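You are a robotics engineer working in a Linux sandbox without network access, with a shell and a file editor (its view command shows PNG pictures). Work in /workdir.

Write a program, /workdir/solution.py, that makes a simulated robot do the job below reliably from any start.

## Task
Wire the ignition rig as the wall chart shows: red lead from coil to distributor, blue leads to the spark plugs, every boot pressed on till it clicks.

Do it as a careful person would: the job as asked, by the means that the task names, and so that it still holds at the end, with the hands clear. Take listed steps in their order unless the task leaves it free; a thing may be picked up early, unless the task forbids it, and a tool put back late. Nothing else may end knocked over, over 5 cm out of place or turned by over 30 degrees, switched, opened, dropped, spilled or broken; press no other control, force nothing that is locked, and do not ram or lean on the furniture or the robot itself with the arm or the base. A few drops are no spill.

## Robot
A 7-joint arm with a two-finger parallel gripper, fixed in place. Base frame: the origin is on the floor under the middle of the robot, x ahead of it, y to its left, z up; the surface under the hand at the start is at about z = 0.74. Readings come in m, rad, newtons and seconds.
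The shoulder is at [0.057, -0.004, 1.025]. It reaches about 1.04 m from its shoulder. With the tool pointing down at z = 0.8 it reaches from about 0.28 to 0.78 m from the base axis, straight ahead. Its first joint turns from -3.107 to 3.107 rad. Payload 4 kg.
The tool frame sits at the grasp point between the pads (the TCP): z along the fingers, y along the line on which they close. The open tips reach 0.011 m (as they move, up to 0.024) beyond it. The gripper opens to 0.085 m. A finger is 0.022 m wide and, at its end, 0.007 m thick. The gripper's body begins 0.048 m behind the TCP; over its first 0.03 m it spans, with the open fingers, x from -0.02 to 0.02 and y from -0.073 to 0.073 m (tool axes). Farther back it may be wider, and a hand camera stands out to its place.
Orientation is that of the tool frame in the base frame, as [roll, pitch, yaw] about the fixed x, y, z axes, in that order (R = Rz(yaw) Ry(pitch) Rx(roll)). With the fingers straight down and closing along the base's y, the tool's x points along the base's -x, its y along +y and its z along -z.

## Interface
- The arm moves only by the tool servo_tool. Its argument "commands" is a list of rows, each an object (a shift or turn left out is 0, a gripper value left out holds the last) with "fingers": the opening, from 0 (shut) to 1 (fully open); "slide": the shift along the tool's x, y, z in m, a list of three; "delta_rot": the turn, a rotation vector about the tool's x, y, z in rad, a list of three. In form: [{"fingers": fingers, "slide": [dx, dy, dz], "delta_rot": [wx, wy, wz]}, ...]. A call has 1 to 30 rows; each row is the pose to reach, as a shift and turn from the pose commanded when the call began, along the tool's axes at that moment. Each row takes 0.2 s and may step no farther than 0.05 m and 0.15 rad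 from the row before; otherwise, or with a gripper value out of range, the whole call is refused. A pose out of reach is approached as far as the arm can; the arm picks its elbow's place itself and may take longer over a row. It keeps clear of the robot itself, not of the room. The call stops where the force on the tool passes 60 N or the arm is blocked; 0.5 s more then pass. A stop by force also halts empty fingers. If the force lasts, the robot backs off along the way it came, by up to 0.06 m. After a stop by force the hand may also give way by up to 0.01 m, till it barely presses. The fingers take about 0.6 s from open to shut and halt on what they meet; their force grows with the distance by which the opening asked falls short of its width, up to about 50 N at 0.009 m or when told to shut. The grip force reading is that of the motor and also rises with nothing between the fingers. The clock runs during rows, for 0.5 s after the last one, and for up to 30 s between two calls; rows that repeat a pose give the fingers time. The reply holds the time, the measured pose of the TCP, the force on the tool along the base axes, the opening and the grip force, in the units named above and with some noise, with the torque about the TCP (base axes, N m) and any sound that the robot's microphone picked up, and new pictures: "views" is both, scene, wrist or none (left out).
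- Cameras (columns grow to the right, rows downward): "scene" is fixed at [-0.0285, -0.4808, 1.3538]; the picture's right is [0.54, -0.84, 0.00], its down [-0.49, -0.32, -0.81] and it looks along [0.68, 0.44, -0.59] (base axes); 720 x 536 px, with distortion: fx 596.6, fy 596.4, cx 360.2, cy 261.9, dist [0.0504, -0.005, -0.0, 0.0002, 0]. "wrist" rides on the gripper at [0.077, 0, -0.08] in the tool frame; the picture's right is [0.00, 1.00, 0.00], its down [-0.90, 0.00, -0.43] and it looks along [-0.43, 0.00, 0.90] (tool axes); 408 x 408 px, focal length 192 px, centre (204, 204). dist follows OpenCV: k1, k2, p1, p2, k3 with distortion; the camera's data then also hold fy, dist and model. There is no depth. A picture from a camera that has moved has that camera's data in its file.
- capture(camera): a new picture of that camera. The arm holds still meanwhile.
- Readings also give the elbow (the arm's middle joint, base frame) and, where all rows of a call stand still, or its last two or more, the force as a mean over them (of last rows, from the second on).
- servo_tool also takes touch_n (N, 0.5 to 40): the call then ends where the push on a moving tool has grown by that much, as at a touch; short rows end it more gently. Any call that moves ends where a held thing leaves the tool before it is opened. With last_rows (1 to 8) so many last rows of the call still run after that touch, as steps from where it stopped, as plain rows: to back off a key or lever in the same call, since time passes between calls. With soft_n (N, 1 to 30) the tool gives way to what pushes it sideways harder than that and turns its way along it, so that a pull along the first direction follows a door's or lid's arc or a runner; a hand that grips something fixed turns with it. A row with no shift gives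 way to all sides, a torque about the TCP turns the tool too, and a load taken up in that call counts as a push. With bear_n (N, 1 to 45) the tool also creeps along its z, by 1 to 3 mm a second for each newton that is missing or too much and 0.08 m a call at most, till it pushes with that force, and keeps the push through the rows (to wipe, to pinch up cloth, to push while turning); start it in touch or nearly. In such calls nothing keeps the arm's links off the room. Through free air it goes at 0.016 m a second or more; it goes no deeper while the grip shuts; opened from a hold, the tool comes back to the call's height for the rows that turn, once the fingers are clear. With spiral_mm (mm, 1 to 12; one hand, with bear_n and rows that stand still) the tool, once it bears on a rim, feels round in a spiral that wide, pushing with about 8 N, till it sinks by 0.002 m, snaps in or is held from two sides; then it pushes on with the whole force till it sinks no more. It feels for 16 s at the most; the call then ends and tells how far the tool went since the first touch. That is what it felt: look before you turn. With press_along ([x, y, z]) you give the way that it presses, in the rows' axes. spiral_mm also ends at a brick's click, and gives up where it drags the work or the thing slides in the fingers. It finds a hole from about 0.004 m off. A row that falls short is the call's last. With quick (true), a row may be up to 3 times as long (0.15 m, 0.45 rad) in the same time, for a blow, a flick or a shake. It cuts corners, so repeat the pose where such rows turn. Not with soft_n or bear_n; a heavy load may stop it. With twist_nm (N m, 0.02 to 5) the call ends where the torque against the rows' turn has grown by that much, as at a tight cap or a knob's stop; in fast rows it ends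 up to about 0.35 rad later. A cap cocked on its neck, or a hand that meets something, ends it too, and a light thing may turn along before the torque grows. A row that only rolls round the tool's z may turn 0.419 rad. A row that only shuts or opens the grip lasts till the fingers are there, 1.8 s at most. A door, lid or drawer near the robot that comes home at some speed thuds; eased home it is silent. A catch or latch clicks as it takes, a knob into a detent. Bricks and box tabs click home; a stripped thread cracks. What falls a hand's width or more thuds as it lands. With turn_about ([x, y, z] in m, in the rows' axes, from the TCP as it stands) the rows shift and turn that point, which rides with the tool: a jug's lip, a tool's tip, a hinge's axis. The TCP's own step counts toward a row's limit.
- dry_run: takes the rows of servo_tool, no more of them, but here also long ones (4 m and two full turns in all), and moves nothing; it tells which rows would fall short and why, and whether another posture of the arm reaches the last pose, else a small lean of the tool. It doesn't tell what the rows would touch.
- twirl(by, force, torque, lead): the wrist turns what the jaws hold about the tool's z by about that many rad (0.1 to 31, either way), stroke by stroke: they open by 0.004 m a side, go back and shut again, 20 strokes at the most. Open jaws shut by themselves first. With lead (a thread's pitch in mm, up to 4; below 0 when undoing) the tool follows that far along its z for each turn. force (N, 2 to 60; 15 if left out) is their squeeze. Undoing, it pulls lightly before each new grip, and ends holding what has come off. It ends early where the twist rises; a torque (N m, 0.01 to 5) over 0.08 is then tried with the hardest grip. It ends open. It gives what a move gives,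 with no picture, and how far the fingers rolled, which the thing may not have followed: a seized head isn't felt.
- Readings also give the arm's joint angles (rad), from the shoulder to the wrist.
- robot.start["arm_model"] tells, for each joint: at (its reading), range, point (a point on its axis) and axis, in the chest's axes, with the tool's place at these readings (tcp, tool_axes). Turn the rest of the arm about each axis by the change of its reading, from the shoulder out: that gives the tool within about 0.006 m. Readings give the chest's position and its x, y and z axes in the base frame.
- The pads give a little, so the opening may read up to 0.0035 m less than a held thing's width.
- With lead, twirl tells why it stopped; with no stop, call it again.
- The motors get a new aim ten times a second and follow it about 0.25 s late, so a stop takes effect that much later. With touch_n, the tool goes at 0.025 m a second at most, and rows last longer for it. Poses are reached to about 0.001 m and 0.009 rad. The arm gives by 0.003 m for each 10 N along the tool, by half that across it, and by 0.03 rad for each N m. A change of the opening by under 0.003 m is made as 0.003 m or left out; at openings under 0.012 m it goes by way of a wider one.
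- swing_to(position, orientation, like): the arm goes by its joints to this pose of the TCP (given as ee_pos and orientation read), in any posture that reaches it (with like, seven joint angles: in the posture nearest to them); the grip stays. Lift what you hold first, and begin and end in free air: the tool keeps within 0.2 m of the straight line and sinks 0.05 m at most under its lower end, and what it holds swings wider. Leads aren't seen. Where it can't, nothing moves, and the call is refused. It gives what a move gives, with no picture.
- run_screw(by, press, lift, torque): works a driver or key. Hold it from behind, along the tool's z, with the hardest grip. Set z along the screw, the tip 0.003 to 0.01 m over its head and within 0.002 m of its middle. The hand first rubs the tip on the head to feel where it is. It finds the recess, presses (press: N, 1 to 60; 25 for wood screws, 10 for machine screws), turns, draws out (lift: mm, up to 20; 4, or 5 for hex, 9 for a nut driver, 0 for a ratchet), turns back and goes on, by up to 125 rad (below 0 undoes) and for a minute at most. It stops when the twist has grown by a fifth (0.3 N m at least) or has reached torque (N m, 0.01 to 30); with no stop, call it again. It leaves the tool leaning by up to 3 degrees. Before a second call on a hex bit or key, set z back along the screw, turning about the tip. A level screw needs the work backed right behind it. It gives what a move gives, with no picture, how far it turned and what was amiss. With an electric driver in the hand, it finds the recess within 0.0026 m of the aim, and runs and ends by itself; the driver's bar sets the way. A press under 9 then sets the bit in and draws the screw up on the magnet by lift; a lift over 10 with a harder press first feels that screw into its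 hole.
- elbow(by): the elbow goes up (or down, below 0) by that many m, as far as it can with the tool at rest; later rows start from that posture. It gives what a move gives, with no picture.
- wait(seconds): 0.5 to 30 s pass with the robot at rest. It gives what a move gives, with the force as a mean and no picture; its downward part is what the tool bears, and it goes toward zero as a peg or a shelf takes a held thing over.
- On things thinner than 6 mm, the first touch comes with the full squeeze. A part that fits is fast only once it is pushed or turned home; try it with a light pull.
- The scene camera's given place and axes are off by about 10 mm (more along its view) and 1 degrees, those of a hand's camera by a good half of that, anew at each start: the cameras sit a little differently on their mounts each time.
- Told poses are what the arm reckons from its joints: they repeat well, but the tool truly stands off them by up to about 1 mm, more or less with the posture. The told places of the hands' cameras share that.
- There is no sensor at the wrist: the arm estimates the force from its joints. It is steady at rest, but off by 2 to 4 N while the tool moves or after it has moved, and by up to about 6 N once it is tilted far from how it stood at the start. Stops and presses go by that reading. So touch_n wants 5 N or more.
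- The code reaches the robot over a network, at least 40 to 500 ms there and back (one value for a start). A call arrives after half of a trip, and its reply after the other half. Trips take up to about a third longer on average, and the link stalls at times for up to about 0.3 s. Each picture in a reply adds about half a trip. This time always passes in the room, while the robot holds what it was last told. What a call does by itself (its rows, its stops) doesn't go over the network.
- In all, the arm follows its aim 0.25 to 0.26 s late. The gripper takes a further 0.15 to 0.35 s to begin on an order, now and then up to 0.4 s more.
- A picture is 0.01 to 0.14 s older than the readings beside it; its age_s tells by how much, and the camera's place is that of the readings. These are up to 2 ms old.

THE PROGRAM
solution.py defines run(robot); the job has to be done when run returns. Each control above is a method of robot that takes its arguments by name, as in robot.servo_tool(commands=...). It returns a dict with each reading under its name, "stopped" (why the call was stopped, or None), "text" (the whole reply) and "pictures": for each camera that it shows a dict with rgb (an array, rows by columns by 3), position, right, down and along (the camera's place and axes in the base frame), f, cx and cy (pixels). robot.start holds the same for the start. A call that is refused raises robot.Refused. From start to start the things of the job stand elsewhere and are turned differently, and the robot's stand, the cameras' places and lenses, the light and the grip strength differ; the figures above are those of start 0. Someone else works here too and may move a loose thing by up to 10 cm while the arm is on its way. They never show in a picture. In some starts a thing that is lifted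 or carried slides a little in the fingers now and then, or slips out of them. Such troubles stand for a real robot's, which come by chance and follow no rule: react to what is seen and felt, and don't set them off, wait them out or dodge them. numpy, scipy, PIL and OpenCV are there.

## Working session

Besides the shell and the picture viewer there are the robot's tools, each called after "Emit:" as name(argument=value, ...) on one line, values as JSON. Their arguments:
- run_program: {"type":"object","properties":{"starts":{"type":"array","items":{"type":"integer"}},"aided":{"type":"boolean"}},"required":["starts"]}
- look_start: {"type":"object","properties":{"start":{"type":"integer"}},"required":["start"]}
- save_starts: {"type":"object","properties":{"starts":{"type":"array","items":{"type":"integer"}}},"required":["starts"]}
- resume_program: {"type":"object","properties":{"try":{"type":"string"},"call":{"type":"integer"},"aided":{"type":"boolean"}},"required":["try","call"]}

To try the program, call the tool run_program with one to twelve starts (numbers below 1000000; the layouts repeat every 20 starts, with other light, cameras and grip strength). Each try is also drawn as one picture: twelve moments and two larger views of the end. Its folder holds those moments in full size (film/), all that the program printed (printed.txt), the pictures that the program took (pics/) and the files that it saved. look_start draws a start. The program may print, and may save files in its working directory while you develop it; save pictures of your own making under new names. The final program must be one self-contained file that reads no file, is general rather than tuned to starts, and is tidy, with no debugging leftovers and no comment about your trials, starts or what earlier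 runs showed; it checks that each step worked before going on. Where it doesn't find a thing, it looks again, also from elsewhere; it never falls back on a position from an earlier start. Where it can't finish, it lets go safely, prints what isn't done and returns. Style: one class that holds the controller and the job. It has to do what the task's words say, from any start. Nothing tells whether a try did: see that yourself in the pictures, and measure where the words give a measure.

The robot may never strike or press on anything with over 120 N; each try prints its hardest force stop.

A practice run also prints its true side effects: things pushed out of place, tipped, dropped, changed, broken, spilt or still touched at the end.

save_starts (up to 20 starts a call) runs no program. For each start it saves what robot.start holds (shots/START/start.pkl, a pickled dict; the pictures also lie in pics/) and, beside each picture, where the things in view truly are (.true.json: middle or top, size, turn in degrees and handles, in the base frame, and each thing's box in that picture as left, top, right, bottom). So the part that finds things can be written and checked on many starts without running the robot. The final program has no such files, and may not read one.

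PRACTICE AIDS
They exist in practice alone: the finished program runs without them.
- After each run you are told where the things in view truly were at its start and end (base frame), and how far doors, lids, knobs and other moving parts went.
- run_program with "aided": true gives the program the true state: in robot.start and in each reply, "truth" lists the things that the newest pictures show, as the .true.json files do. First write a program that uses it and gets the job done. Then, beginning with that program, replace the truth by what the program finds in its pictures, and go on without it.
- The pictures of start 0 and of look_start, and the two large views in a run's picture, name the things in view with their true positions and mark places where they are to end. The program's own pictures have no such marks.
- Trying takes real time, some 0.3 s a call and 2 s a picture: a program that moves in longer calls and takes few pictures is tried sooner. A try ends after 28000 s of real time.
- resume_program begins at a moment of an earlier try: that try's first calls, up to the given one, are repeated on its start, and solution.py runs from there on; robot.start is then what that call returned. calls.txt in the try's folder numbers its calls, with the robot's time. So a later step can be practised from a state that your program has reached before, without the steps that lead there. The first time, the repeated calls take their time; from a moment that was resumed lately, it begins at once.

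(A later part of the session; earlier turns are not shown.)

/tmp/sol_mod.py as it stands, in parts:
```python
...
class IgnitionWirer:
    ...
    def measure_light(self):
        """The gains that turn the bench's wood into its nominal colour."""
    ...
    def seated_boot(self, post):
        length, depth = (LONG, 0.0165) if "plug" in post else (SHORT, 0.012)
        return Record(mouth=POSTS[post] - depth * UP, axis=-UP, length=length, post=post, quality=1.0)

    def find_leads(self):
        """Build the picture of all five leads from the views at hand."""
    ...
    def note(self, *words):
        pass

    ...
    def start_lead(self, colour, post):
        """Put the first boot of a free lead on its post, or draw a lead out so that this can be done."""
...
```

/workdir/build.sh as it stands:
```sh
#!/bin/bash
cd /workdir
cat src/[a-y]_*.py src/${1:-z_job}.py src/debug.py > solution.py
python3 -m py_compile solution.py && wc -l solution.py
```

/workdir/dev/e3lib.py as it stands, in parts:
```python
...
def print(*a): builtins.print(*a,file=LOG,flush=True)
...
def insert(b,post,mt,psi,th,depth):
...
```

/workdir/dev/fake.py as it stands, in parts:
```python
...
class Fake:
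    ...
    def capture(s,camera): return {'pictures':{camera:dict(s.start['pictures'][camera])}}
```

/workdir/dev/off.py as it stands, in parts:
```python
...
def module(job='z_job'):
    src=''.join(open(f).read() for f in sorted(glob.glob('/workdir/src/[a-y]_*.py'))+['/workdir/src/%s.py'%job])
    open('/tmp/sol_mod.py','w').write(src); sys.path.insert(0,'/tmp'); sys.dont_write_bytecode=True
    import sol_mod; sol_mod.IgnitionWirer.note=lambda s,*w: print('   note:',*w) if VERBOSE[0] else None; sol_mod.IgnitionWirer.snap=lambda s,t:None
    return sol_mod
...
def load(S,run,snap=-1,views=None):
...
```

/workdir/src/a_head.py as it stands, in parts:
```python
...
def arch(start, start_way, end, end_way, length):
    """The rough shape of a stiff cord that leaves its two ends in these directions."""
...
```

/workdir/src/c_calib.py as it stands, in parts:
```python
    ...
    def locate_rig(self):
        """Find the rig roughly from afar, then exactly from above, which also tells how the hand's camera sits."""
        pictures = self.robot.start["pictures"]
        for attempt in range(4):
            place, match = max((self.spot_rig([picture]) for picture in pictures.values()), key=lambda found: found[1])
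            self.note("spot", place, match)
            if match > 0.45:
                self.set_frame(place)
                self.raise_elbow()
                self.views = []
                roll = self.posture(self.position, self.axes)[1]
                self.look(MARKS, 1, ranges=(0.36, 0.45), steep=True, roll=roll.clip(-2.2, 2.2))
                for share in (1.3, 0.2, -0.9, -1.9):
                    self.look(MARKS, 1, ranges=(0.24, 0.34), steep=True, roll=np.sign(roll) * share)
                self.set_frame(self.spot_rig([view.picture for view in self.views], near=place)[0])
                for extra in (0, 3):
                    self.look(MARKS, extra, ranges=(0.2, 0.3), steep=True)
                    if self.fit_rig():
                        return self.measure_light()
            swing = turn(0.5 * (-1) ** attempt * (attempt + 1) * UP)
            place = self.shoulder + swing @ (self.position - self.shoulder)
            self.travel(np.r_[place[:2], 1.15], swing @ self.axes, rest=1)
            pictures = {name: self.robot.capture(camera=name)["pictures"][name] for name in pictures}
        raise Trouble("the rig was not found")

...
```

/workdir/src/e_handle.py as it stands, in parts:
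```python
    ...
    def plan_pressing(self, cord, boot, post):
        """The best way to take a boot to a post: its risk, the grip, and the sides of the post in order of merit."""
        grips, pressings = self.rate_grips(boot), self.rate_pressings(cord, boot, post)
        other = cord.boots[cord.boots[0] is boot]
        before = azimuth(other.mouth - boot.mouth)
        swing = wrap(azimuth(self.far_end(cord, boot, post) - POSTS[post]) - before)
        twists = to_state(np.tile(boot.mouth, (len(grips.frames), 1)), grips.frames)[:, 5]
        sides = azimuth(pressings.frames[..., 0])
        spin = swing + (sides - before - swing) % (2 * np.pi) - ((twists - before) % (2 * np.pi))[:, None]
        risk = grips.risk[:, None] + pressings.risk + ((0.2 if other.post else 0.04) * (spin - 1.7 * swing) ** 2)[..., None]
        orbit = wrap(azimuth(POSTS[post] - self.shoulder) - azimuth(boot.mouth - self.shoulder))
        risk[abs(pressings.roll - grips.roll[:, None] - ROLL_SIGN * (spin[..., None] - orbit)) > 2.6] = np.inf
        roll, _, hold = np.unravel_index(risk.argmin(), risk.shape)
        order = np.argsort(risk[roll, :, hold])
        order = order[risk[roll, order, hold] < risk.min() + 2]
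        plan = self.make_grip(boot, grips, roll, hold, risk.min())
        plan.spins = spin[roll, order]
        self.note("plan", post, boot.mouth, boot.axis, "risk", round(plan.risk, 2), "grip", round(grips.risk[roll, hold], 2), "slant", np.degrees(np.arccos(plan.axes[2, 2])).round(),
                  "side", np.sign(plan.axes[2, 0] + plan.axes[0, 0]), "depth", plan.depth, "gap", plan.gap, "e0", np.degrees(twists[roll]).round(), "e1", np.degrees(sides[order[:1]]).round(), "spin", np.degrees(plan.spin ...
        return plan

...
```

```bash
cd /workdir && sed -i '/^ROLL_SIGN/d' src/a_head.py && sed -i 's/ROLL_SIGN \* (spin\[..., None\] - orbit)/spin[..., None] + orbit/' src/e_handle.py && sed -i 's/if match > 0.45:/if match > 0.4:/' src/c_calib.py && cat > /tmp/t6.py <<'E'
import sys; sys.path.insert(0,'/workdir/dev'); from off import *
S=module()
for run in sys.argv[1:]:
    w,L,pics=load(S,run); w.seated=[]; w.measure_light(); w.find_leads(); print(run)
    w.pull_out=lambda c: print('   PULL',c.colour,c.boots[0].mouth); w.connect=lambda c,b,p: print('   CONNECT',b.mouth,p)
    t=time.time(); w.start_lead('red','coil'); print(round(time.time()-t,1))
    w.cords=[c for c in w.cords if c.colour=='blue']; w.boots=[b for c in w.cords for b in c.boots]
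    w.seated=['coil','centre tower']; a,b=w.seated_boot('coil'),w.seated_boot('centre tower')
    w.cords.append(S.Record(colour='red',boots=[a,b],points=S.arch(a.mouth+0.028*S.UP,S.UP,b.mouth+0.028*S.UP,S.UP,0.287)))
    w.start_lead('blue','tower 2')
E
python3 /tmp/t6.py 007_start9 006_start4 006_start0 | cut -c1-230
```

```text
   note: leads [('red', 0.84, [0.73, 0.87]), ('blue', 0.84, [0.91, 0.78]), ('blue', 0.83, [0.87, 0.87]), ('blue', 0.83, [0.91, 0.77]), ('blue', 0.83, [0.88, 0.84])] 10
007_start9
   note: plan coil [-0.2772  0.3034  0.749 ] [-0.9832  0.1826 -0.0001] risk inf grip inf slant 28.0 side 1.0 depth 0.005 gap 0.036 e0 169.0 e1 [] spin [] swing 58.0
   note: plan coil [0.0536 0.242  0.749 ] [ 0.984  -0.1781  0.0004] risk 2.35 grip 1.8 slant 80.0 side -1.0 depth 0.005 gap 0.036 e0 -20.0 e1 [-100.] spin [-80.] swing -70.0
   note: choice [0.0536 0.242  0.749 ] 2.353689674579198 0 [3.5, 2.38]
   CONNECT [0.0536 0.242  0.749 ] coil
0.3
   note: plan tower 2 [-0.1996  0.2084  0.749 ] [-0.9993  0.0368  0.    ] risk 4.1 grip 4.05 slant 34.0 side 1.0 depth 0.005 gap 0.036 e0 168.0 e1 [-110.] spin [82.] swing 38.0
   note: plan tower 2 [-0.2736  0.1104  0.749 ] [-0.9983  0.059  -0.    ] risk 0.67 grip 0.67 slant 60.0 side 1.0 depth 0.0075 gap 0.036 e0 177.0 e1 [-110.] spin [73.] swing 31.0
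   note: plan tower 2 [-0.3308  0.2041  0.749 ] [-0.9961  0.088  -0.    ] risk 0.9 grip 0.9 slant 42.0 side 1.0 depth 0.005 gap 0.036 e0 -175.0 e1 [-80.] spin [95.] swing 55.0
   note: plan tower 2 [-0.1708  0.2484  0.749 ] [-0.8327  0.553  -0.0288] risk 0.76 grip 0.75 slant 60.0 side 1.0 depth 0.0075 gap 0.036 e0 146.0 e1 [-110.] spin [104.] swing 41.0
   note: choice [-0.2736  0.1104  0.749 ] 0.6746837075415584 0 [7.04, 0.68, 4.91, 0.77]
   CONNECT [-0.2736  0.1104  0.749 ] tower 2
   note: leads [('blue', 0.81, [0.83, 0.57]), ('blue', 0.79, [0.73, 0.79]), ('blue', 0.78, [0.79, 0.46]), ('blue', 0.77, [0.68, 0.77]), ('red', 0.73, [0.78, 0.5])] 10
006_start4
   note: plan coil [0.0748 0.3005 0.749 ] [0.9943 0.1068 0.0001] risk inf grip inf slant 28.0 side 1.0 depth 0.005 gap 0.036 e0 6.0 e1 [] spin [] swing -90.0
   note: plan coil [-0.259   0.2618  0.749 ] [-0.9966 -0.0818  0.0001] risk 2.19 grip 2.07 slant 70.0 side 1.0 depth 0.005 gap 0.036 e0 -165.0 e1 [-90.] spin [75.] swing 43.0
   note: choice [-0.259   0.2618  0.749 ] 2.386726020413131 1 [7.5, 6.41]
   PULL blue [0.2832 0.1303 0.749 ]
0.4
   note: plan tower 2 [-0.2656  0.1539  0.749 ] [-0.9851 -0.1722  0.0001] risk 0.61 grip 0.61 slant 50.0 side 1.0 depth 0.0075 gap 0.036 e0 -170.0 e1 [-100.] spin [70.] swing 38.0
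   note: plan tower 2 [-0.3326  0.1255  0.7492] [-0.9768  0.214  -0.0015] risk 0.65 grip 0.64 slant 60.0 side 1.0 depth 0.0075 gap 0.036 e0 168.0 e1 [-110.] spin [82.] swing 40.0
   note: plan tower 2 [-0.155   0.3306  0.749 ] [-0.7185  0.6954 -0.0135] risk inf grip inf slant 28.0 side 1.0 depth 0.005 gap 0.036 e0 136.0 e1 [] spin [] swing 54.0
   note: plan tower 2 [-0.1974  0.2071  0.749 ] [-0.9978 -0.067   0.0002] risk 0.63 grip 0.63 slant 60.0 side 1.0 depth 0.0075 gap 0.036 e0 -176.0 e1 [-110.] spin [66.] swing 37.0
   note: choice [-0.3326  0.1255  0.7492] 0.6467734802014111 0 [4.67, 0.65, 3.5, 8.64]
   CONNECT [-0.3326  0.1255  0.7492] tower 2
   note: leads [('blue', 0.82, [0.9, 0.87]), ('blue', 0.82, [0.86, 0.73]), ('blue', 0.81, [0.87, 0.82]), ('red', 0.81, [0.76, 0.8]), ('blue', 0.81, [0.86, 0.74])] 10
006_start0
   note: plan coil [0.119  0.2662 0.749 ] [ 0.9993  0.0375 -0.0001] risk 5.0 grip 4.97 slant 60.0 side -1.0 depth 0.005 gap 0.036 e0 -8.0 e1 [-120.] spin [-112.] swing -96.0
   note: plan coil [-0.2168  0.2467  0.749 ] [-0.9975 -0.0702 -0.    ] risk 1.28 grip 1.28 slant 60.0 side 1.0 depth 0.005 gap 0.028 e0 -166.0 e1 [-100.] spin [66.] swing 39.0
   note: choice [-0.2168  0.2467  0.749 ] 1.2840751484068615 0 [3.05, 1.3]
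   CONNECT [-0.2168  0.2467  0.749 ] coil
0.4
   note: plan tower 2 [-0.2692  0.1633  0.749 ] [-0.9938  0.1109  0.0001] risk 0.79 grip 0.79 slant 70.0 side 1.0 depth 0.0075 gap 0.036 e0 174.0 e1 [-100.] spin [86.] swing 37.0
   note: plan tower 2 [-0.3531  0.1246  0.749 ] [-0.9706  0.2406  0.0001] risk 0.65 grip 0.64 slant 60.0 side 1.0 depth 0.0075 gap 0.036 e0 166.0 e1 [-110.] spin [84.] swing 37.0
   note: plan tower 2 [-0.2846  0.2101  0.749 ] [-0.9943 -0.1064  0.0002] risk 0.65 grip 0.64 slant 60.0 side 1.0 depth 0.0075 gap 0.036 e0 -174.0 e1 [-100.] spin [74.] swing 48.0
   note: plan tower 2 [-0.2274  0.1439  0.749 ] [-0.9953  0.0965  0.0002] risk 3.45 grip 3.44 slant 60.0 side 1.0 depth 0.005 gap 0.036 e0 -176.0 e1 [-110.] spin [66.] swing 31.0
   note: choice [-0.2846  0.2101  0.749 ] 0.645145526225289 0 [0.8, 0.66, 0.65, 7.03]
   CONNECT [-0.2846  0.2101  0.749 ] tower 2
```

```bash
cd /workdir && cat >> src/debug.py <<'E'
def _wrap(name):
    f = getattr(IgnitionWirer, name)
    def g(self, *a, **k):
        try: return f(self, *a, **k)
        finally:
            if _SCENE: self.robot.capture(camera='scene'); self.note('scene after', name)
    setattr(IgnitionWirer, name, g)
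_SCENE = True
for _name in ('take', 'carry', 'press_on', 'let_go'): _wrap(_name)
E
./build.sh
```

```text
1251 solution.py
```

Emit:
run_program(starts=[3,9])

```text
start 3: the program ran to its end; ended at 65 s after 29 calls; force stops 0; side effects: none; picture: runs/008_start3/film.png
truly, at the start (base frame, m): red ignition lead middle [0.691, -0.19, 0.745]; red lead short boot middle [0.784, -0.067, 0.749], turned -38.0 degrees; red lead short boot middle [0.597, -0.312, 0.749], turned -37.0 degrees; blue ignition lead middle [0.589, -0.128, 0.745]; blue lead short boot middle [0.749, 0.029, 0.749], turned -46.0 degrees; blue lead long boot middle [0.42, -0.288, 0.749], turned -46.0 degrees; blue ignition lead middle [0.519, -0.257, 0.745]; blue lead short boot middle [0.678, -0.099, 0.749], turned -46.0 degrees; blue lead long boot middle [0.351, -0.417, 0.749], turned -46.0 degrees; blue ignition lead middle [0.639, -0.173, 0.745]; blue lead short boot middle [0.803, -0.019, 0.749], turned -47.0 degrees; blue lead long boot middle [0.466, -0.329, 0.749], turned -47.0 degrees; blue ignition lead middle [0.64, -0.296, 0.745]; blue lead short boot middle [0.813, -0.154, 0.749], turned -51.0 degrees; blue lead long boot middle [0.457, -0.44, 0.749], turned -51.0 degrees
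truly, at the end (base frame, m): red ignition lead middle [0.691, -0.19, 0.745]; red lead short boot middle [0.784, -0.067, 0.749], turned -38.0 degrees; red lead short boot middle [0.597, -0.312, 0.749], turned -37.0 degrees; blue ignition lead middle [0.589, -0.128, 0.745]; blue lead short boot middle [0.749, 0.029, 0.749], turned -46.0 degrees; blue lead long boot middle [0.42, -0.288, 0.749], turned -46.0 degrees; blue ignition lead middle [0.519, -0.257, 0.745]; blue lead short boot middle [0.678, -0.099, 0.749], turned -46.0 degrees; blue lead long boot middle [0.351, -0.417, 0.749], turned -46.0 degrees; blue ignition lead middle [0.639, -0.173, 0.745]; blue lead short boot middle [0.803, -0.019, 0.749], turned -47.0 degrees; blue lead long boot middle [0.466, -0.329, 0.749], turned -47.0 degrees; blue ignition lead middle [0.64, -0.296, 0.745]; blue lead short boot middle [0.813, -0.154, 0.749], turned -51.0 degrees; blue lead long boot middle [0.457, -0.44, 0.749], turned -51.0 degrees
CRASH

start 9: the program ran to its end; ended at 65 s after 28 calls; force stops 0; side effects: none; picture: runs/008_start9/film.png
truly, at the start (base frame, m): red ignition lead middle [0.862, -0.162, 0.745]; red lead short boot middle [0.988, -0.074, 0.749], turned -56.0 degrees; red lead short boot middle [0.734, -0.248, 0.749], turned -56.0 degrees; blue ignition lead middle [0.688, -0.096, 0.745]; blue lead short boot middle [0.85, 0.059, 0.749], turned -48.0 degrees; blue lead long boot middle [0.519, -0.257, 0.749], turned -47.0 degrees; blue ignition lead middle [0.665, -0.186, 0.747]; blue lead short boot middle [0.871, -0.105, 0.75], turned -91.0 degrees; blue lead long boot middle [0.475, -0.317, 0.749], turned -47.0 degrees; blue ignition lead middle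 [0.786, -0.111, 0.745]; blue lead short boot middle [0.957, 0.034, 0.749], turned -50.0 degrees; blue lead long boot middle [0.605, -0.258, 0.749], turned -50.0 degrees; blue ignition lead middle [0.707, -0.22, 0.745]; blue lead short boot middle [0.867, -0.063, 0.749], turned -46.0 degrees; blue lead long boot middle [0.538, -0.38, 0.749], turned -46.0 degrees
truly, at the end (base frame, m): red ignition lead middle [0.862, -0.162, 0.745]; red lead short boot middle [0.988, -0.074, 0.749], turned -56.0 degrees; red lead short boot middle [0.734, -0.248, 0.749], turned -56.0 degrees; blue ignition lead middle [0.688, -0.096, 0.745]; blue lead short boot middle [0.85, 0.059, 0.749], turned -48.0 degrees; blue lead long boot middle [0.519, -0.257, 0.749], turned -47.0 degrees; blue ignition lead middle [0.665, -0.186, 0.747]; blue lead short boot middle [0.871, -0.105, 0.75], turned -91.0 degrees; blue lead long boot middle [0.475, -0.317, 0.749], turned -47.0 degrees; blue ignition lead middle [0.786, -0.111, 0.745]; blue lead short boot middle [0.957, 0.034, 0.749], turned -50.0 degrees; blue lead long boot middle [0.605, -0.258, 0.749], turned -50.0 degrees; blue ignition lead middle [0.707, -0.22, 0.745]; blue lead short boot middle [0.867, -0.063, 0.749], turned -46.0 degrees; blue lead long boot middle [0.538, -0.38, 0.749], turned -46.0 degrees
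CRASH
```

```bash
cd /workdir; wc -l src/*; tail -30 runs/008_start3/log.txt; cat build.sh
```

```text
  208 src/a_head.py
  226 src/b_motion.py
  215 src/c_calib.py
  245 src/d_leads.py
   41 src/debug.py
  238 src/e_handle.py
   78 src/z_job.py
   13 src/z_survey.py
 1264 total
[23 t=43 cpu=12]    route 1.47 0.0 1.0
[25 t=53 cpu=12]    route 2.73 0.01 1.0
[29 t=65 cpu=12] Traceback (most recent call last):
  File "solution.py", line 1238, in run
    try: w.work()
         ~~~~~~^^
  File "solution.py", line 1199, in work
    self.start_lead(colour, first)
    ~~~~~~~~~~~~~~~^^^^^^^^^^^^^^^
  File "solution.py", line 1184, in start_lead
    self.connect(cord, boot, post)
    ~~~~~~~~~~~~^^^^^^^^^^^^^^^^^^
  File "solution.py", line 1083, in connect
    first = self.inspect(boot)
  File "solution.py", line 994, in inspect
    self.refit(boot, first, 0.012)
    ~~~~~~~~~~^^^^^^^^^^^^^^^^^^^^
  File "solution.py", line 1000, in refit
    fitted = self.fit_boot(boot, fresh)
  File "solution.py", line 788, in fit_boot
    outlines = [found for found in (self.outline(boot, view, gate) for view in views or self.views) if found]
                                   ^^^^^^^^^^^^^^^^^^^^^^^^^^^^^^^^^^^^^^^^^^^^^^^^^^^^^^^^^^^^^^^^
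  File "solution.py", line 788, in <genexpr>
    outlines = [found for found in (self.outline(boot, view, gate) for view in views or self.views) if found]
                                    ~~~~~~~~~~~~^^^^^^^^^^^^^^^^^^
  File "solution.py", line 775, in outline
    value, dark, free = np.moveaxis(sample(view.edges, 2 * (pixels[:, None] + steps[:, None] * normals[:, None]) + 0.5), -1, 0)
                                           ^^^^^^^^^^
AttributeError: 'types.SimpleNamespace' object has no attribute 'edges'

#!/bin/bash
cd /workdir
cat src/[a-y]_*.py src/${1:-z_job}.py src/debug.py > solution.py
python3 -m py_compile solution.py && wc -l solution.py
```

```bash
cd /workdir; cat src/a_head.py src/b_motion.py
```

```text
"""Wire the ignition rig as the wall chart shows.

Work is done in the rig's frame: x runs along the board from the coil to plug 4, y points to the wall,
z is the height over the floor. A boot is given by its mouth and by its axis, which points out of the mouth.
"""
from types import SimpleNamespace as Record

import cv2
import numpy as np
from scipy.optimize import least_squares, linear_sum_assignment
from scipy.spatial import cKDTree
from scipy.spatial.transform import Rotation

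UP = np.array([0.0, 0.0, 1.0])
RING = np.array([(np.cos(angle), np.sin(angle), 0.0) for angle in np.radians(np.arange(0, 360, 20))])

# The bench and the rig that is bolted to it.
BENCH_TOP, BENCH_END = 0.74, 0.59
CAP_X, COIL_X, TOWER = -0.067, -0.202, 0.0226
POSTS = {                                                   # the tops of the posts, numbered as on the chart
    "coil": (COIL_X, 0.0, 0.8495), "centre tower": (CAP_X, 0.0, 0.8495),
    "tower 1": (CAP_X - TOWER, -TOWER, 0.8413), "tower 2": (CAP_X + TOWER, -TOWER, 0.8413),
    "tower 3": (CAP_X - TOWER, TOWER, 0.8413), "tower 4": (CAP_X + TOWER, TOWER, 0.8413),
    "plug 1": (0.048, 0.0, 0.8225), "plug 2": (0.103, 0.0, 0.8225),
    "plug 3": (0.158, 0.0, 0.8225), "plug 4": (0.213, 0.0, 0.8225),
}
POSTS = {name: np.array(top) for name, top in POSTS.items()}
BOLTS = np.array([(x, y, 0.7515) for x in (-0.243, 0.243) for y in (-0.052, 0.052)])
MARKS = np.vstack([BOLTS, [top for name, top in POSTS.items() if "plug" not in name]])
BOXES = [(-0.257, 0.257, 0.065, 0.748), (0.019, 0.242, 0.027, 0.782)]        # from x, to x, half depth, top
DRUMS = ([(CAP_X, 0.0, 0.043, 0.823), (COIL_X, 0.0, 0.026, 0.836)]           # x, y, radius, top
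         + [(x, y, 0.006, z) for x, y, z in POSTS.values()]
         + [(x, y, 0.0105, z - (0.033 if "plug" in name else 0.014)) for name, (x, y, z) in POSTS.items()])

# The leads, in the order of work. Each goes on the first post named, then on the second.
WIRING = [("red", "coil", "centre tower"), ("blue", "tower 2", "plug 2"), ("blue", "tower 1", "plug 1"),
          ("blue", "tower 3", "plug 3"), ("blue", "tower 4", "plug 4")]
CORD_LENGTH = {"red": 0.287, "blue": 0.431}
CORD_RADIUS, BOOT_RADIUS = 0.0035, 0.0095
SHORT, LONG = 0.028, 0.046
WOOD = np.array([1.0, 0.82, 0.59])                          # the bench's colour in white light

# The hand.
FULL_GAP, GRIP_GAP, RELEASE_GAP = 0.085, 0.0176, 0.029
OPENINGS = [(0.036, 0.0), (0.028, 0.3)]                     # openings to take a boot with, and their risk
STAND_OFF = 0.05                                            # from this far the hand goes straight to a boot
PADS = 18                                                   # so many of the hand's spheres make up the pads
CAMERA = np.array([0.077, 0.0, -0.08])
CAMERA_AXES = np.array([[0.0, 1.0, 0.0], [-0.9027, 0.0, -0.4303], [-0.4303, 0.0, 0.9027]])
CLEAR_ROWS = 232                                            # picture rows that the fingers leave free
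BARE_TOOL = Record(offset=np.zeros(3), axes=np.eye(3))


class Trouble(Exception):
    """A step that did not work out."""


def unit(v):
    v = np.asarray(v, float)
    return v / np.maximum(np.linalg.norm(v, axis=-1, keepdims=True), 1e-12)


def dot(a, b):
    return (a * b).sum(-1)


def wrap(angle):
    return (angle + np.pi) % (2 * np.pi) - np.pi


def heading(angle):
    return np.stack([np.cos(angle), np.sin(angle), np.zeros_like(angle)], -1)


def turn(vector):
    """Rotation matrices of rotation vectors."""
    vector = np.asarray(vector, float)
    return Rotation.from_rotvec(vector.reshape(-1, 3)).as_matrix().reshape(vector.shape + (3,))


def turn_vector(matrix):
    return Rotation.from_matrix(matrix.reshape(-1, 3, 3)).as_rotvec().reshape(matrix.shape[:-1])


def transposed(matrix):
    return np.swapaxes(matrix, -1, -2)


def apply(matrix, vector):
    return (matrix @ np.asarray(vector)[..., None])[..., 0]


def frame(z, x):
    """Axes with this z, and with their x as near to the given one as can be."""
    z, x = np.broadcast_arrays(unit(z), x)
    x = unit(x - z * dot(x, z)[..., None])
    return np.stack([x, np.cross(z, x), z], -1)


def shortest_turn(a, b):
    """The rotation vector that takes direction a to direction b."""
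    axis = np.cross(a, b)
    return unit(axis) * np.arctan2(np.linalg.norm(axis, axis=-1), dot(a, b))[..., None]


def to_state(position, axes):
    """A tool pose as six numbers that interpolate well: place, lean from straight down, twist."""
    lean = shortest_turn(-UP, axes[..., 2])
    side = apply(turn(-lean), axes[..., 0])
    return np.concatenate([position, lean[..., :2], azimuth(side)[..., None]], -1)


def from_state(state):
    lean = np.concatenate([state[..., 3:5], np.zeros_like(state[..., :1])], -1)
    return state[..., :3], turn(lean) @ frame(-UP, heading(state[..., 5]))


def grid(*axes):
    return np.stack(np.meshgrid(*axes, indexing="ij"), -1).reshape(-1, len(axes))


def resample(points, spacing):
    run = np.r_[0, np.cumsum(np.linalg.norm(np.diff(points, axis=0), axis=1))]
    at = np.linspace(0, run[-1], max(2, int(round(run[-1] / spacing)) + 1))
    return np.stack([np.interp(at, run, column) for column in points.T], -1)


def sample(image, pixels):
    """Values of an image at pixel positions of any shape."""
    flat = np.asarray(pixels, np.float32).reshape(-1, 2)
    count = len(flat)
    flat = np.concatenate([flat, np.zeros((1024 - count % 1024, 2), np.float32)]).reshape(-1, 1024, 2)
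    values = cv2.remap(image, flat, None, cv2.INTER_LINEAR, borderMode=cv2.BORDER_CONSTANT)
    return values.reshape(-1, *image.shape[2:])[:count].reshape(pixels.shape[:-1] + image.shape[2:])


def project(view, points):
    """Pixels and depths of points in a view."""
    local = (points - view.position) @ view.axes.T
    depth = local[..., 2]
    pixels = local[..., :2] / np.maximum(depth, 1e-3)[..., None] * view.f + view.centre
    return np.where(depth[..., None] > 0.01, np.clip(pixels, -999, 9999), -999), depth


def hand_spheres(gap):
    """The hand as spheres in the tool's frame: x, y, z, radius. The pads come first."""
    tip, inner = finger_reach(gap), gap / 2
    finger = [(x, inner + 0.0035, tip - back, 0.0035) for x in (-0.008, 0.0, 0.008) for back in (0.003, 0.011, 0.02)]
    finger += [(x, inner + 0.0065, tip - 0.032, 0.0065) for x in (-0.006, 0.006)]
    finger += [(x, inner + 0.012, tip - 0.049, 0.011) for x in (-0.008, 0.008)]
    finger += [(0.0, 0.6 * inner + 0.028, -0.048, 0.016), (0.0, 0.3 * inner + 0.044, -0.072, 0.016)]
    both = [(x, side * y, z, radius) for x, y, z, radius in finger for side in (-1, 1)]
    body = [(0, 0, -0.068, 0.024), (0, -0.025, -0.088, 0.028), (0, 0.025, -0.088, 0.028), (0, 0, -0.118, 0.042),
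            (-0.045, 0, -0.118, 0.025), (0.083, 0, -0.093, 0.024), (0.055, 0, -0.11, 0.014),
            (0.055, -0.025, -0.158, 0.026), (0.055, 0.025, -0.158, 0.026)]
    return np.array(both + body + [(0, 0, -back, 0.048) for back in (0.16, 0.21, 0.26, 0.31)])


def holds(length):
    """Ways to hold a boot, as tool poses in a frame at its mouth: z along its axis, x towards the hand."""
    slant, side, depth = grid(np.radians([28, 34, 42, 50, 60, 70, 80, 90]), (1, -1), (0.005, 0.0075, 0.011)).T
    slant, side, depth = (column[(side > 0) | (slant > 0.85)] for column in (slant, side, depth))
    sine, cosine, zero = np.sin(slant), np.cos(slant), np.zeros_like(slant)
    axes = frame(np.c_[-sine, zero, cosine], side[:, None] * np.c_[cosine, zero, sine])
    corner = np.c_[-depth, zero, -0.022 * sine - (0.012 if length == LONG else 0.001)]
    offsets = corner - apply(axes, np.c_[-0.011 * side, zero, zero + finger_reach(GRIP_GAP)])
    costs = 130 * (0.011 - depth) + 0.4 * abs(slant - 0.65) + 0.2 * (side < 0)
    return Record(offset=offsets, axes=axes, cost=costs, depth=depth)


def held_pose(hold, mouth, axes):
    """The tool's pose for a boot's pose."""
    return mouth + apply(axes, hold.offset), axes @ hold.axes


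def arch(start, start_way, end, end_way, length):
    """The rough shape of a stiff cord that leaves its two ends in these directions."""
    t = np.linspace(0, 1, 40)[:, None]
    handles = np.linspace(0.02, 0.7 * length, 20)[:, None, None]
    curves = ((1 - t) ** 3 * start + 3 * (1 - t) ** 2 * t * (start + handles * start_way)
              + 3 * (1 - t) * t ** 2 * (end + handles * end_way) + t ** 3 * end)
    return curves[abs(np.linalg.norm(np.diff(curves, axis=1), axis=2).sum(1) - length).argmin()]


def azimuth(v):
    return np.arctan2(v[..., 1], v[..., 0])


def finger_reach(gap):
    """How far the fingertips stand beyond the tool's centre point."""
    return np.interp(gap, (0.0, 0.02, 0.04, 0.06, 0.085), (0.0243, 0.0236, 0.0216, 0.018, 0.011))


class IgnitionWirer:
    def __init__(self, robot):
        self.robot = robot
        self.random = np.random.default_rng(0)
        self.mount = np.zeros(6)                            # the hand camera's shift and turn on its mount
        self.front, self.wall = -0.12, 0.30                 # cautious limits until the bench has been measured
        self.views = []
        self.cords, self.boots = [], []
        self.guesses = []                                   # where a cord that has not been seen yet may be
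        self.seated = []                                    # the posts that have their boot
        self.grip = None
        self.reply = robot.start
        self.gap = self.reply["finger_gap"]
        self.set_frame(np.zeros(4))

    # ------------------------------------------------------------------ the arm

    def set_frame(self, place):
        """Work from now on in the frame of a rig at this x, y, height offset and yaw."""
        self.place = np.array(place, float)
        self.origin, self.rig_axes = self.place[:3], turn(self.place[3] * UP)
        start, model = self.robot.start, self.robot.start["arm_model"]
        chest = np.array(start["chest axes"]) @ self.rig_axes
        offset = (start["chest position"] - self.origin) @ self.rig_axes
        self.joint_zero, self.joint_range = np.array(model["at"]), np.array(model["range"])
        self.joint_points = np.array(model["point"]) @ chest + offset
        self.joint_axes = unit(np.array(model["axis"]) @ chest)
        tool_axes = np.array(model["tool_axes"]) @ chest
        self.tool_zero = (np.array(model["tcp"]) @ chest + offset, frame(tool_axes[2], tool_axes[0]))
        self.shoulder = self.joint_points[1]
        self.read(self.reply)
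        self.aim = (self.position, self.axes)

    def read(self, reply):
        self.reply = reply
        self.position = (np.array(reply["ee_pos"]) - self.origin) @ self.rig_axes
        self.axes = self.rig_axes.T @ Rotation.from_euler("xyz", reply["orientation"]).as_matrix()
        self.force = np.array(reply.get("mean force", reply["contact_force"])) @ self.rig_axes
        self.joints = np.array(reply["joint angles"])

    def forward(self, joints):
        """The tool's poses, the joints' points and the joints' axes for many sets of joint angles."""
        axes, shift = np.eye(3)[None], np.zeros((len(joints), 3))
        points, directions = [], []
        for point, axis, angle in zip(self.joint_points, self.joint_axes, (joints - self.joint_zero).T):
            points.append(axes @ point + shift)
            axes = axes @ turn(angle[:, None] * axis)
            directions.append(axes @ axis)
            shift = points[-1] - axes @ point
        return axes @ self.tool_zero[0] + shift, axes @ self.tool_zero[1], np.stack(points, 1), np.stack(directions, 1)

    def track(self, joints, position, axes, rounds=3):
        """Step the joints to the poses by the least motion, as the arm does. Gives joints, miss and elbow."""
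        low, high = self.joint_range[:, 0] + 0.04, self.joint_range[:, 1] - 0.04
        low[3] = max(low[3], 0.25)
        for _ in range(rounds):
            at, turned, points, directions = self.forward(joints)
            miss = np.c_[position - at, 0.3 * turn_vector(axes @ transposed(turned))]
            jacobian = transposed(np.concatenate([np.cross(directions, at[:, None] - points), 0.3 * directions], -1))
            for _ in range(2):
                gram = jacobian @ transposed(jacobian) + 2e-4 * np.eye(6)
                step = (transposed(jacobian) @ np.linalg.solve(gram, miss[..., None]))[..., 0]
                jacobian = jacobian * ~(((joints + step < low) & (step < 0)) | ((joints + step > high) & (step > 0)))[:, None]
            step *= np.minimum(1, 0.35 / np.maximum(abs(step).max(1, keepdims=True), 1e-9))
            joints = np.clip(joints + step, low, high)
        return joints, np.linalg.norm(miss, axis=1), points[:, 3]

    def posture(self, position, axes):
        """With the elbow up: how far past comfort these poses stretch or fold the arm, the wrist's roll, the elbow."""
        upper = np.linalg.norm(self.joint_points[3] - self.shoulder)
        fore = np.linalg.norm(self.joint_points[5] - self.joint_points[3])
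        along = axes[..., 2]
        wrist = position - np.linalg.norm(self.tool_zero[0] - self.joint_points[5]) * along
        span = np.linalg.norm(wrist - self.shoulder, axis=-1)
        line = frame(wrist - self.shoulder, UP)
        out = np.clip((span ** 2 + upper ** 2 - fore ** 2) / (2 * span), -upper, upper)
        elbow = self.shoulder + out[..., None] * line[..., 2] + np.sqrt(upper ** 2 - out ** 2)[..., None] * line[..., 0]
        forearm = unit(wrist - elbow)
        bend = shortest_turn(forearm, along)
        top = apply(turn(bend), np.cross(line[..., 1], forearm))
        roll = np.arctan2(dot(axes[..., 1], top), dot(axes[..., 0], top))
        flat = np.linalg.norm((position - self.shoulder)[..., :2], axis=-1)
        strain = np.max([(span - (upper + fore - 0.017)) * 10, (0.29 - span) * 10, (0.24 - flat) * 10,
                         np.linalg.norm(bend, axis=-1) - 1.88, abs(roll) - 2.75], axis=0)
        return strain, roll, elbow

    def servo(self, rows, **options):
        try:
            self.read(self.robot.servo_tool(commands=rows, **options))
        except self.robot.Refused as refusal:
            raise Trouble(f"a move was refused: {refusal}")
        return self.reply

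    def follow(self, states, speed=0.04, gap=None, rest=0, **options):
        """Take the tool through these states, easing in and out. Tells whether it got to the last."""
        way = np.vstack([to_state(*self.aim), np.reshape(states, (-1, 6))])
        way[:, 5] = np.unwrap(way[:, 5])
        steps = np.diff(way, axis=0)
        rows_needed = np.maximum(np.linalg.norm(steps[:, :3], axis=1) / speed,
                                 (np.linalg.norm(steps[:, 3:5], axis=1) + abs(steps[:, 5])) / min(0.135, 4.5 * speed))
        run = np.r_[0, np.cumsum(rows_needed + 1e-9)]
        weights = np.ones(int(np.ceil(run[-1])) + (run[-1] > 1.5))
        weights[[0, -1]] = 0.5 if len(weights) > 2 else 1.0
        at = np.r_[np.cumsum(weights) / weights.sum() * run[-1], [run[-1]] * rest]
        positions, axes = from_state(np.stack([np.interp(at, run, column) for column in way.T], -1))
        if gap is not None:
            self.gap = gap
        for chunk in np.array_split(np.arange(len(at)), (len(at) + 21) // 22):
            rows = [{"slide": ((positions[i] - self.aim[0]) @ self.aim[1]).tolist(),
                     "delta_rot": turn_vector(self.aim[1].T @ axes[i]).tolist()} for i in chunk]
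            if gap is not None:
                rows[0]["fingers"] = gap / FULL_GAP
            self.servo(rows, **options)
            self.aim = (positions[chunk[-1]], axes[chunk[-1]])
            if self.reply["stopped"] or "out of reach" in self.reply["text"]:
                self.aim = (self.position, self.axes)
                return False
        return True

    def shift(self, offset, **options):
        return self.follow(to_state(self.aim[0] + offset, self.aim[1]), **options)

    def set_gap(self, gap):
        self.gap = gap
        return self.servo([{"fingers": gap / FULL_GAP}])["finger_gap"]

    # ------------------------------------------------------------------ keeping clear

    def furniture_distance(self, points):
        x, y, z = points[..., 0], points[..., 1], points[..., 2]
        distance = np.minimum(z - BENCH_TOP, self.wall - y - 0.015 * np.clip((z - 0.78) / 0.03, 0, 1))
        near = (z < 0.93) & (abs(y) < 0.15) & (abs(x) < 0.34)
        x, y, z = x[near], y[near], z[near]
        outside = [(np.maximum(np.maximum(left - x, x - right), abs(y) - half), top) for left, right, half, top in BOXES]
        outside += [(np.hypot(x - cx, y - cy) - radius, top) for cx, cy, radius, top in DRUMS]
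        gaps = [np.where((side > 0) & (z > top), np.hypot(side, z - top), np.maximum(side, z - top))
                for side, top in outside]
        distance[near] = np.minimum(distance[near], np.min(gaps, axis=0))
        return distance

    @staticmethod
    def cloud(parts):
        """A function that gives the distance of points from the nearest of these lines of points."""
        tree = cKDTree(np.vstack([np.full((1, 3), 9.0)] + list(parts)))
        return lambda points: np.minimum(tree.query(points, distance_upper_bound=0.12)[0], 0.12)

    @staticmethod
    def boot_core(boot):
        return boot.mouth - np.linspace(0.005, boot.length - 0.009, 5)[:, None] * boot.axis

    def obstacles(self, boot=None, cord=None):
        """Distance functions for the seated boots, the loose boots and the cords, but for this boot or lead."""
        skipped = [boot] + (cord.boots if cord else [])
        loose = [other for other in self.boots if other.post is None and not any(other is own for own in skipped)]
        lines = [other.points for other in self.cords if other is not cord] + self.guesses
        return (self.cloud(self.boot_core(self.seated_boot(post)) for post in self.seated),
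                self.cloud(self.boot_core(other) for other in loose),
                self.cloud(resample(line, 0.004) for line in lines))

    def clearances(self, position, axes, spheres, obstacles):
        """For each pose, and each sphere and the forearm: the gap to what is fixed, and to what gives way."""
        wrist = position - 0.31 * axes[..., 2]
        forearm = wrist[..., None, :] + np.array([[0.15], [0.3], [0.5]]) * (self.posture(position, axes)[2] - wrist)[..., None, :]
        centres = np.concatenate([position[..., None, :] + spheres[:, :3] @ transposed(axes), forearm], -2)
        radii = np.r_[spheres[:, 3], [0.055] * 3]
        seated, loose, cords = obstacles
        hard = np.minimum(self.furniture_distance(centres), seated(centres) - BOOT_RADIUS)
        soft = np.minimum(loose(centres) - BOOT_RADIUS, cords(centres) - CORD_RADIUS)
        return hard - radii, soft - radii

    def plan_route(self, start, goals, spheres, obstacles, hold=BARE_TOOL, penalty=None):
        """Tool states on the best way found from the start to one of the goals, or None.

        Start and goals are states of the tool, or of the boot if a hold is given.
        """
        count = 80
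        ways = np.zeros((count, 4, 6))
        ways[:, 0], ways[:, 3] = start, goals[np.arange(count) % len(goals)]
        boldness = np.clip(np.linspace(-0.05, 1, count), 0, 1)[:, None]
        shares = np.sort(self.random.uniform(-0.3, 1.3, (count, 2, 2)), axis=1).clip(0, 1)
        ways[:, 1:3] = start + np.repeat(shares, 3, axis=2) * (ways[:, 3:] - start)
        ways[:, 1:3, 2] += boldness * self.random.uniform(0.0, 0.35, (count, 1))
        ways[:, 1:3, :2] += boldness[..., None] * self.random.normal(0, 0.07, (count, 2, 2))
        outward = unit((ways[:, 1:3, :3] - self.shoulder) * [1, 1, 0])
        ways[:, 1:3, 3:5] += (boldness * self.random.uniform(-0.2, 0.7, (count, 2)))[..., None] * outward[..., 1::-1] * [1, -1]
        for spread in (1.0, 0.6, 0.4, 0.0):
            states, cost, risk = self.rate_ways(ways, spheres, obstacles, hold)
            if penalty:
                risk = risk + penalty(states)
            order = np.argsort(cost + risk)
            if risk[order[0]] < 0.05 or not spread:
                break
            ways = np.tile(ways[order[:8]], (count // 8, 1, 1))
            ways[8:, 1:3] += spread * self.random.normal(0, [0.035, 0.035, 0.035, 0.15, 0.15, 0.25], (count - 8, 2, 6))
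        self.note("   route", round(cost[order[0]], 2), round(risk[order[0]], 2), spread)
        if risk[order[0]] > 50:
            return None
        return to_state(*held_pose(hold, *from_state(states[order[0]])))

    def rate_ways(self, ways, spheres, obstacles, hold):
        """Closely spaced states along each way, its effort, and its risk, which is over 100 if it cannot be gone."""
        legs = np.diff(ways, axis=1)
        lengths = np.linalg.norm(legs[..., :3], axis=-1) + 0.2 * np.linalg.norm(legs[..., 3:], axis=-1) + 1e-6
        run = np.c_[np.zeros(len(ways)), np.cumsum(lengths, axis=1)]
        steps = np.linspace(0, 1, int(np.clip(np.median(run[:, -1]) / 0.02, 12, 60)))
        states = transposed(np.array([[np.interp(steps * r[-1], r, column) for column in way.T] for r, way in zip(run, ways)]))
        position, axes = held_pose(hold, *from_state(states))

        hard, soft = self.clearances(position, axes, spheres, obstacles)
        ends = np.minimum(hard[:, :1], hard[:, -1:])
        fault = np.clip(np.minimum(ends - 0.002, 0.008) - hard, 0, None).max((1, 2))
        closeness = 200 * np.clip(np.minimum(ends, 0.03) - hard, 0, None).max(-1)
        closeness += 400 * np.clip(np.clip(np.minimum(soft[:, :1], soft[:, -1:]), 0.006, 0.022) - soft, 0, None).max(-1)
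        joints = np.tile(self.joints, (len(ways), 1))
        for step in range(1, len(steps)):
            joints, miss, elbow = self.track(joints, position[:, step], axes[:, step])
            fault = np.max([fault, miss - 0.012, 0.1 - self.furniture_distance(elbow)], axis=0)
        fault = np.maximum(fault, self.track(joints, position[:, -1], axes[:, -1])[1] - 0.002)
        effort = run[:, -1] + ways[..., 2].max(1) + 1.5 * np.clip(abs(joints[:, [4, 6]]) - [1.8, 2.6], 0, None).sum(1)
        return states, effort, closeness.mean(1) * run[:, -1] + (fault > 0) * (100 + 1000 * fault)

    def raise_elbow(self):
        if abs(self.joints[2]) > 0.7:
            try:
                self.read(self.robot.elbow(by=0.3))
            except self.robot.Refused:
                pass

    def travel(self, position, axes, gap=None, rest=0):
        """Take the empty hand to this pose."""
        spheres = hand_spheres(max(self.gap, gap or 0))
        for attempt in range(3):
            start, goals = to_state(*self.aim), np.tile(to_state(position, axes), (2, 1))
            twist = wrap(goals[0, 5] - start[5])
            goals[:, 5] = start[5] + twist - [0, np.copysign(2 * np.pi, twist)]
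            route = self.plan_route(start, goals, spheres, self.obstacles())
            if route is not None and self.follow(route, speed=0.048, gap=gap, rest=rest):
                return
            if attempt == 0:
                self.raise_elbow()
        raise Trouble("no way to a pose")
```

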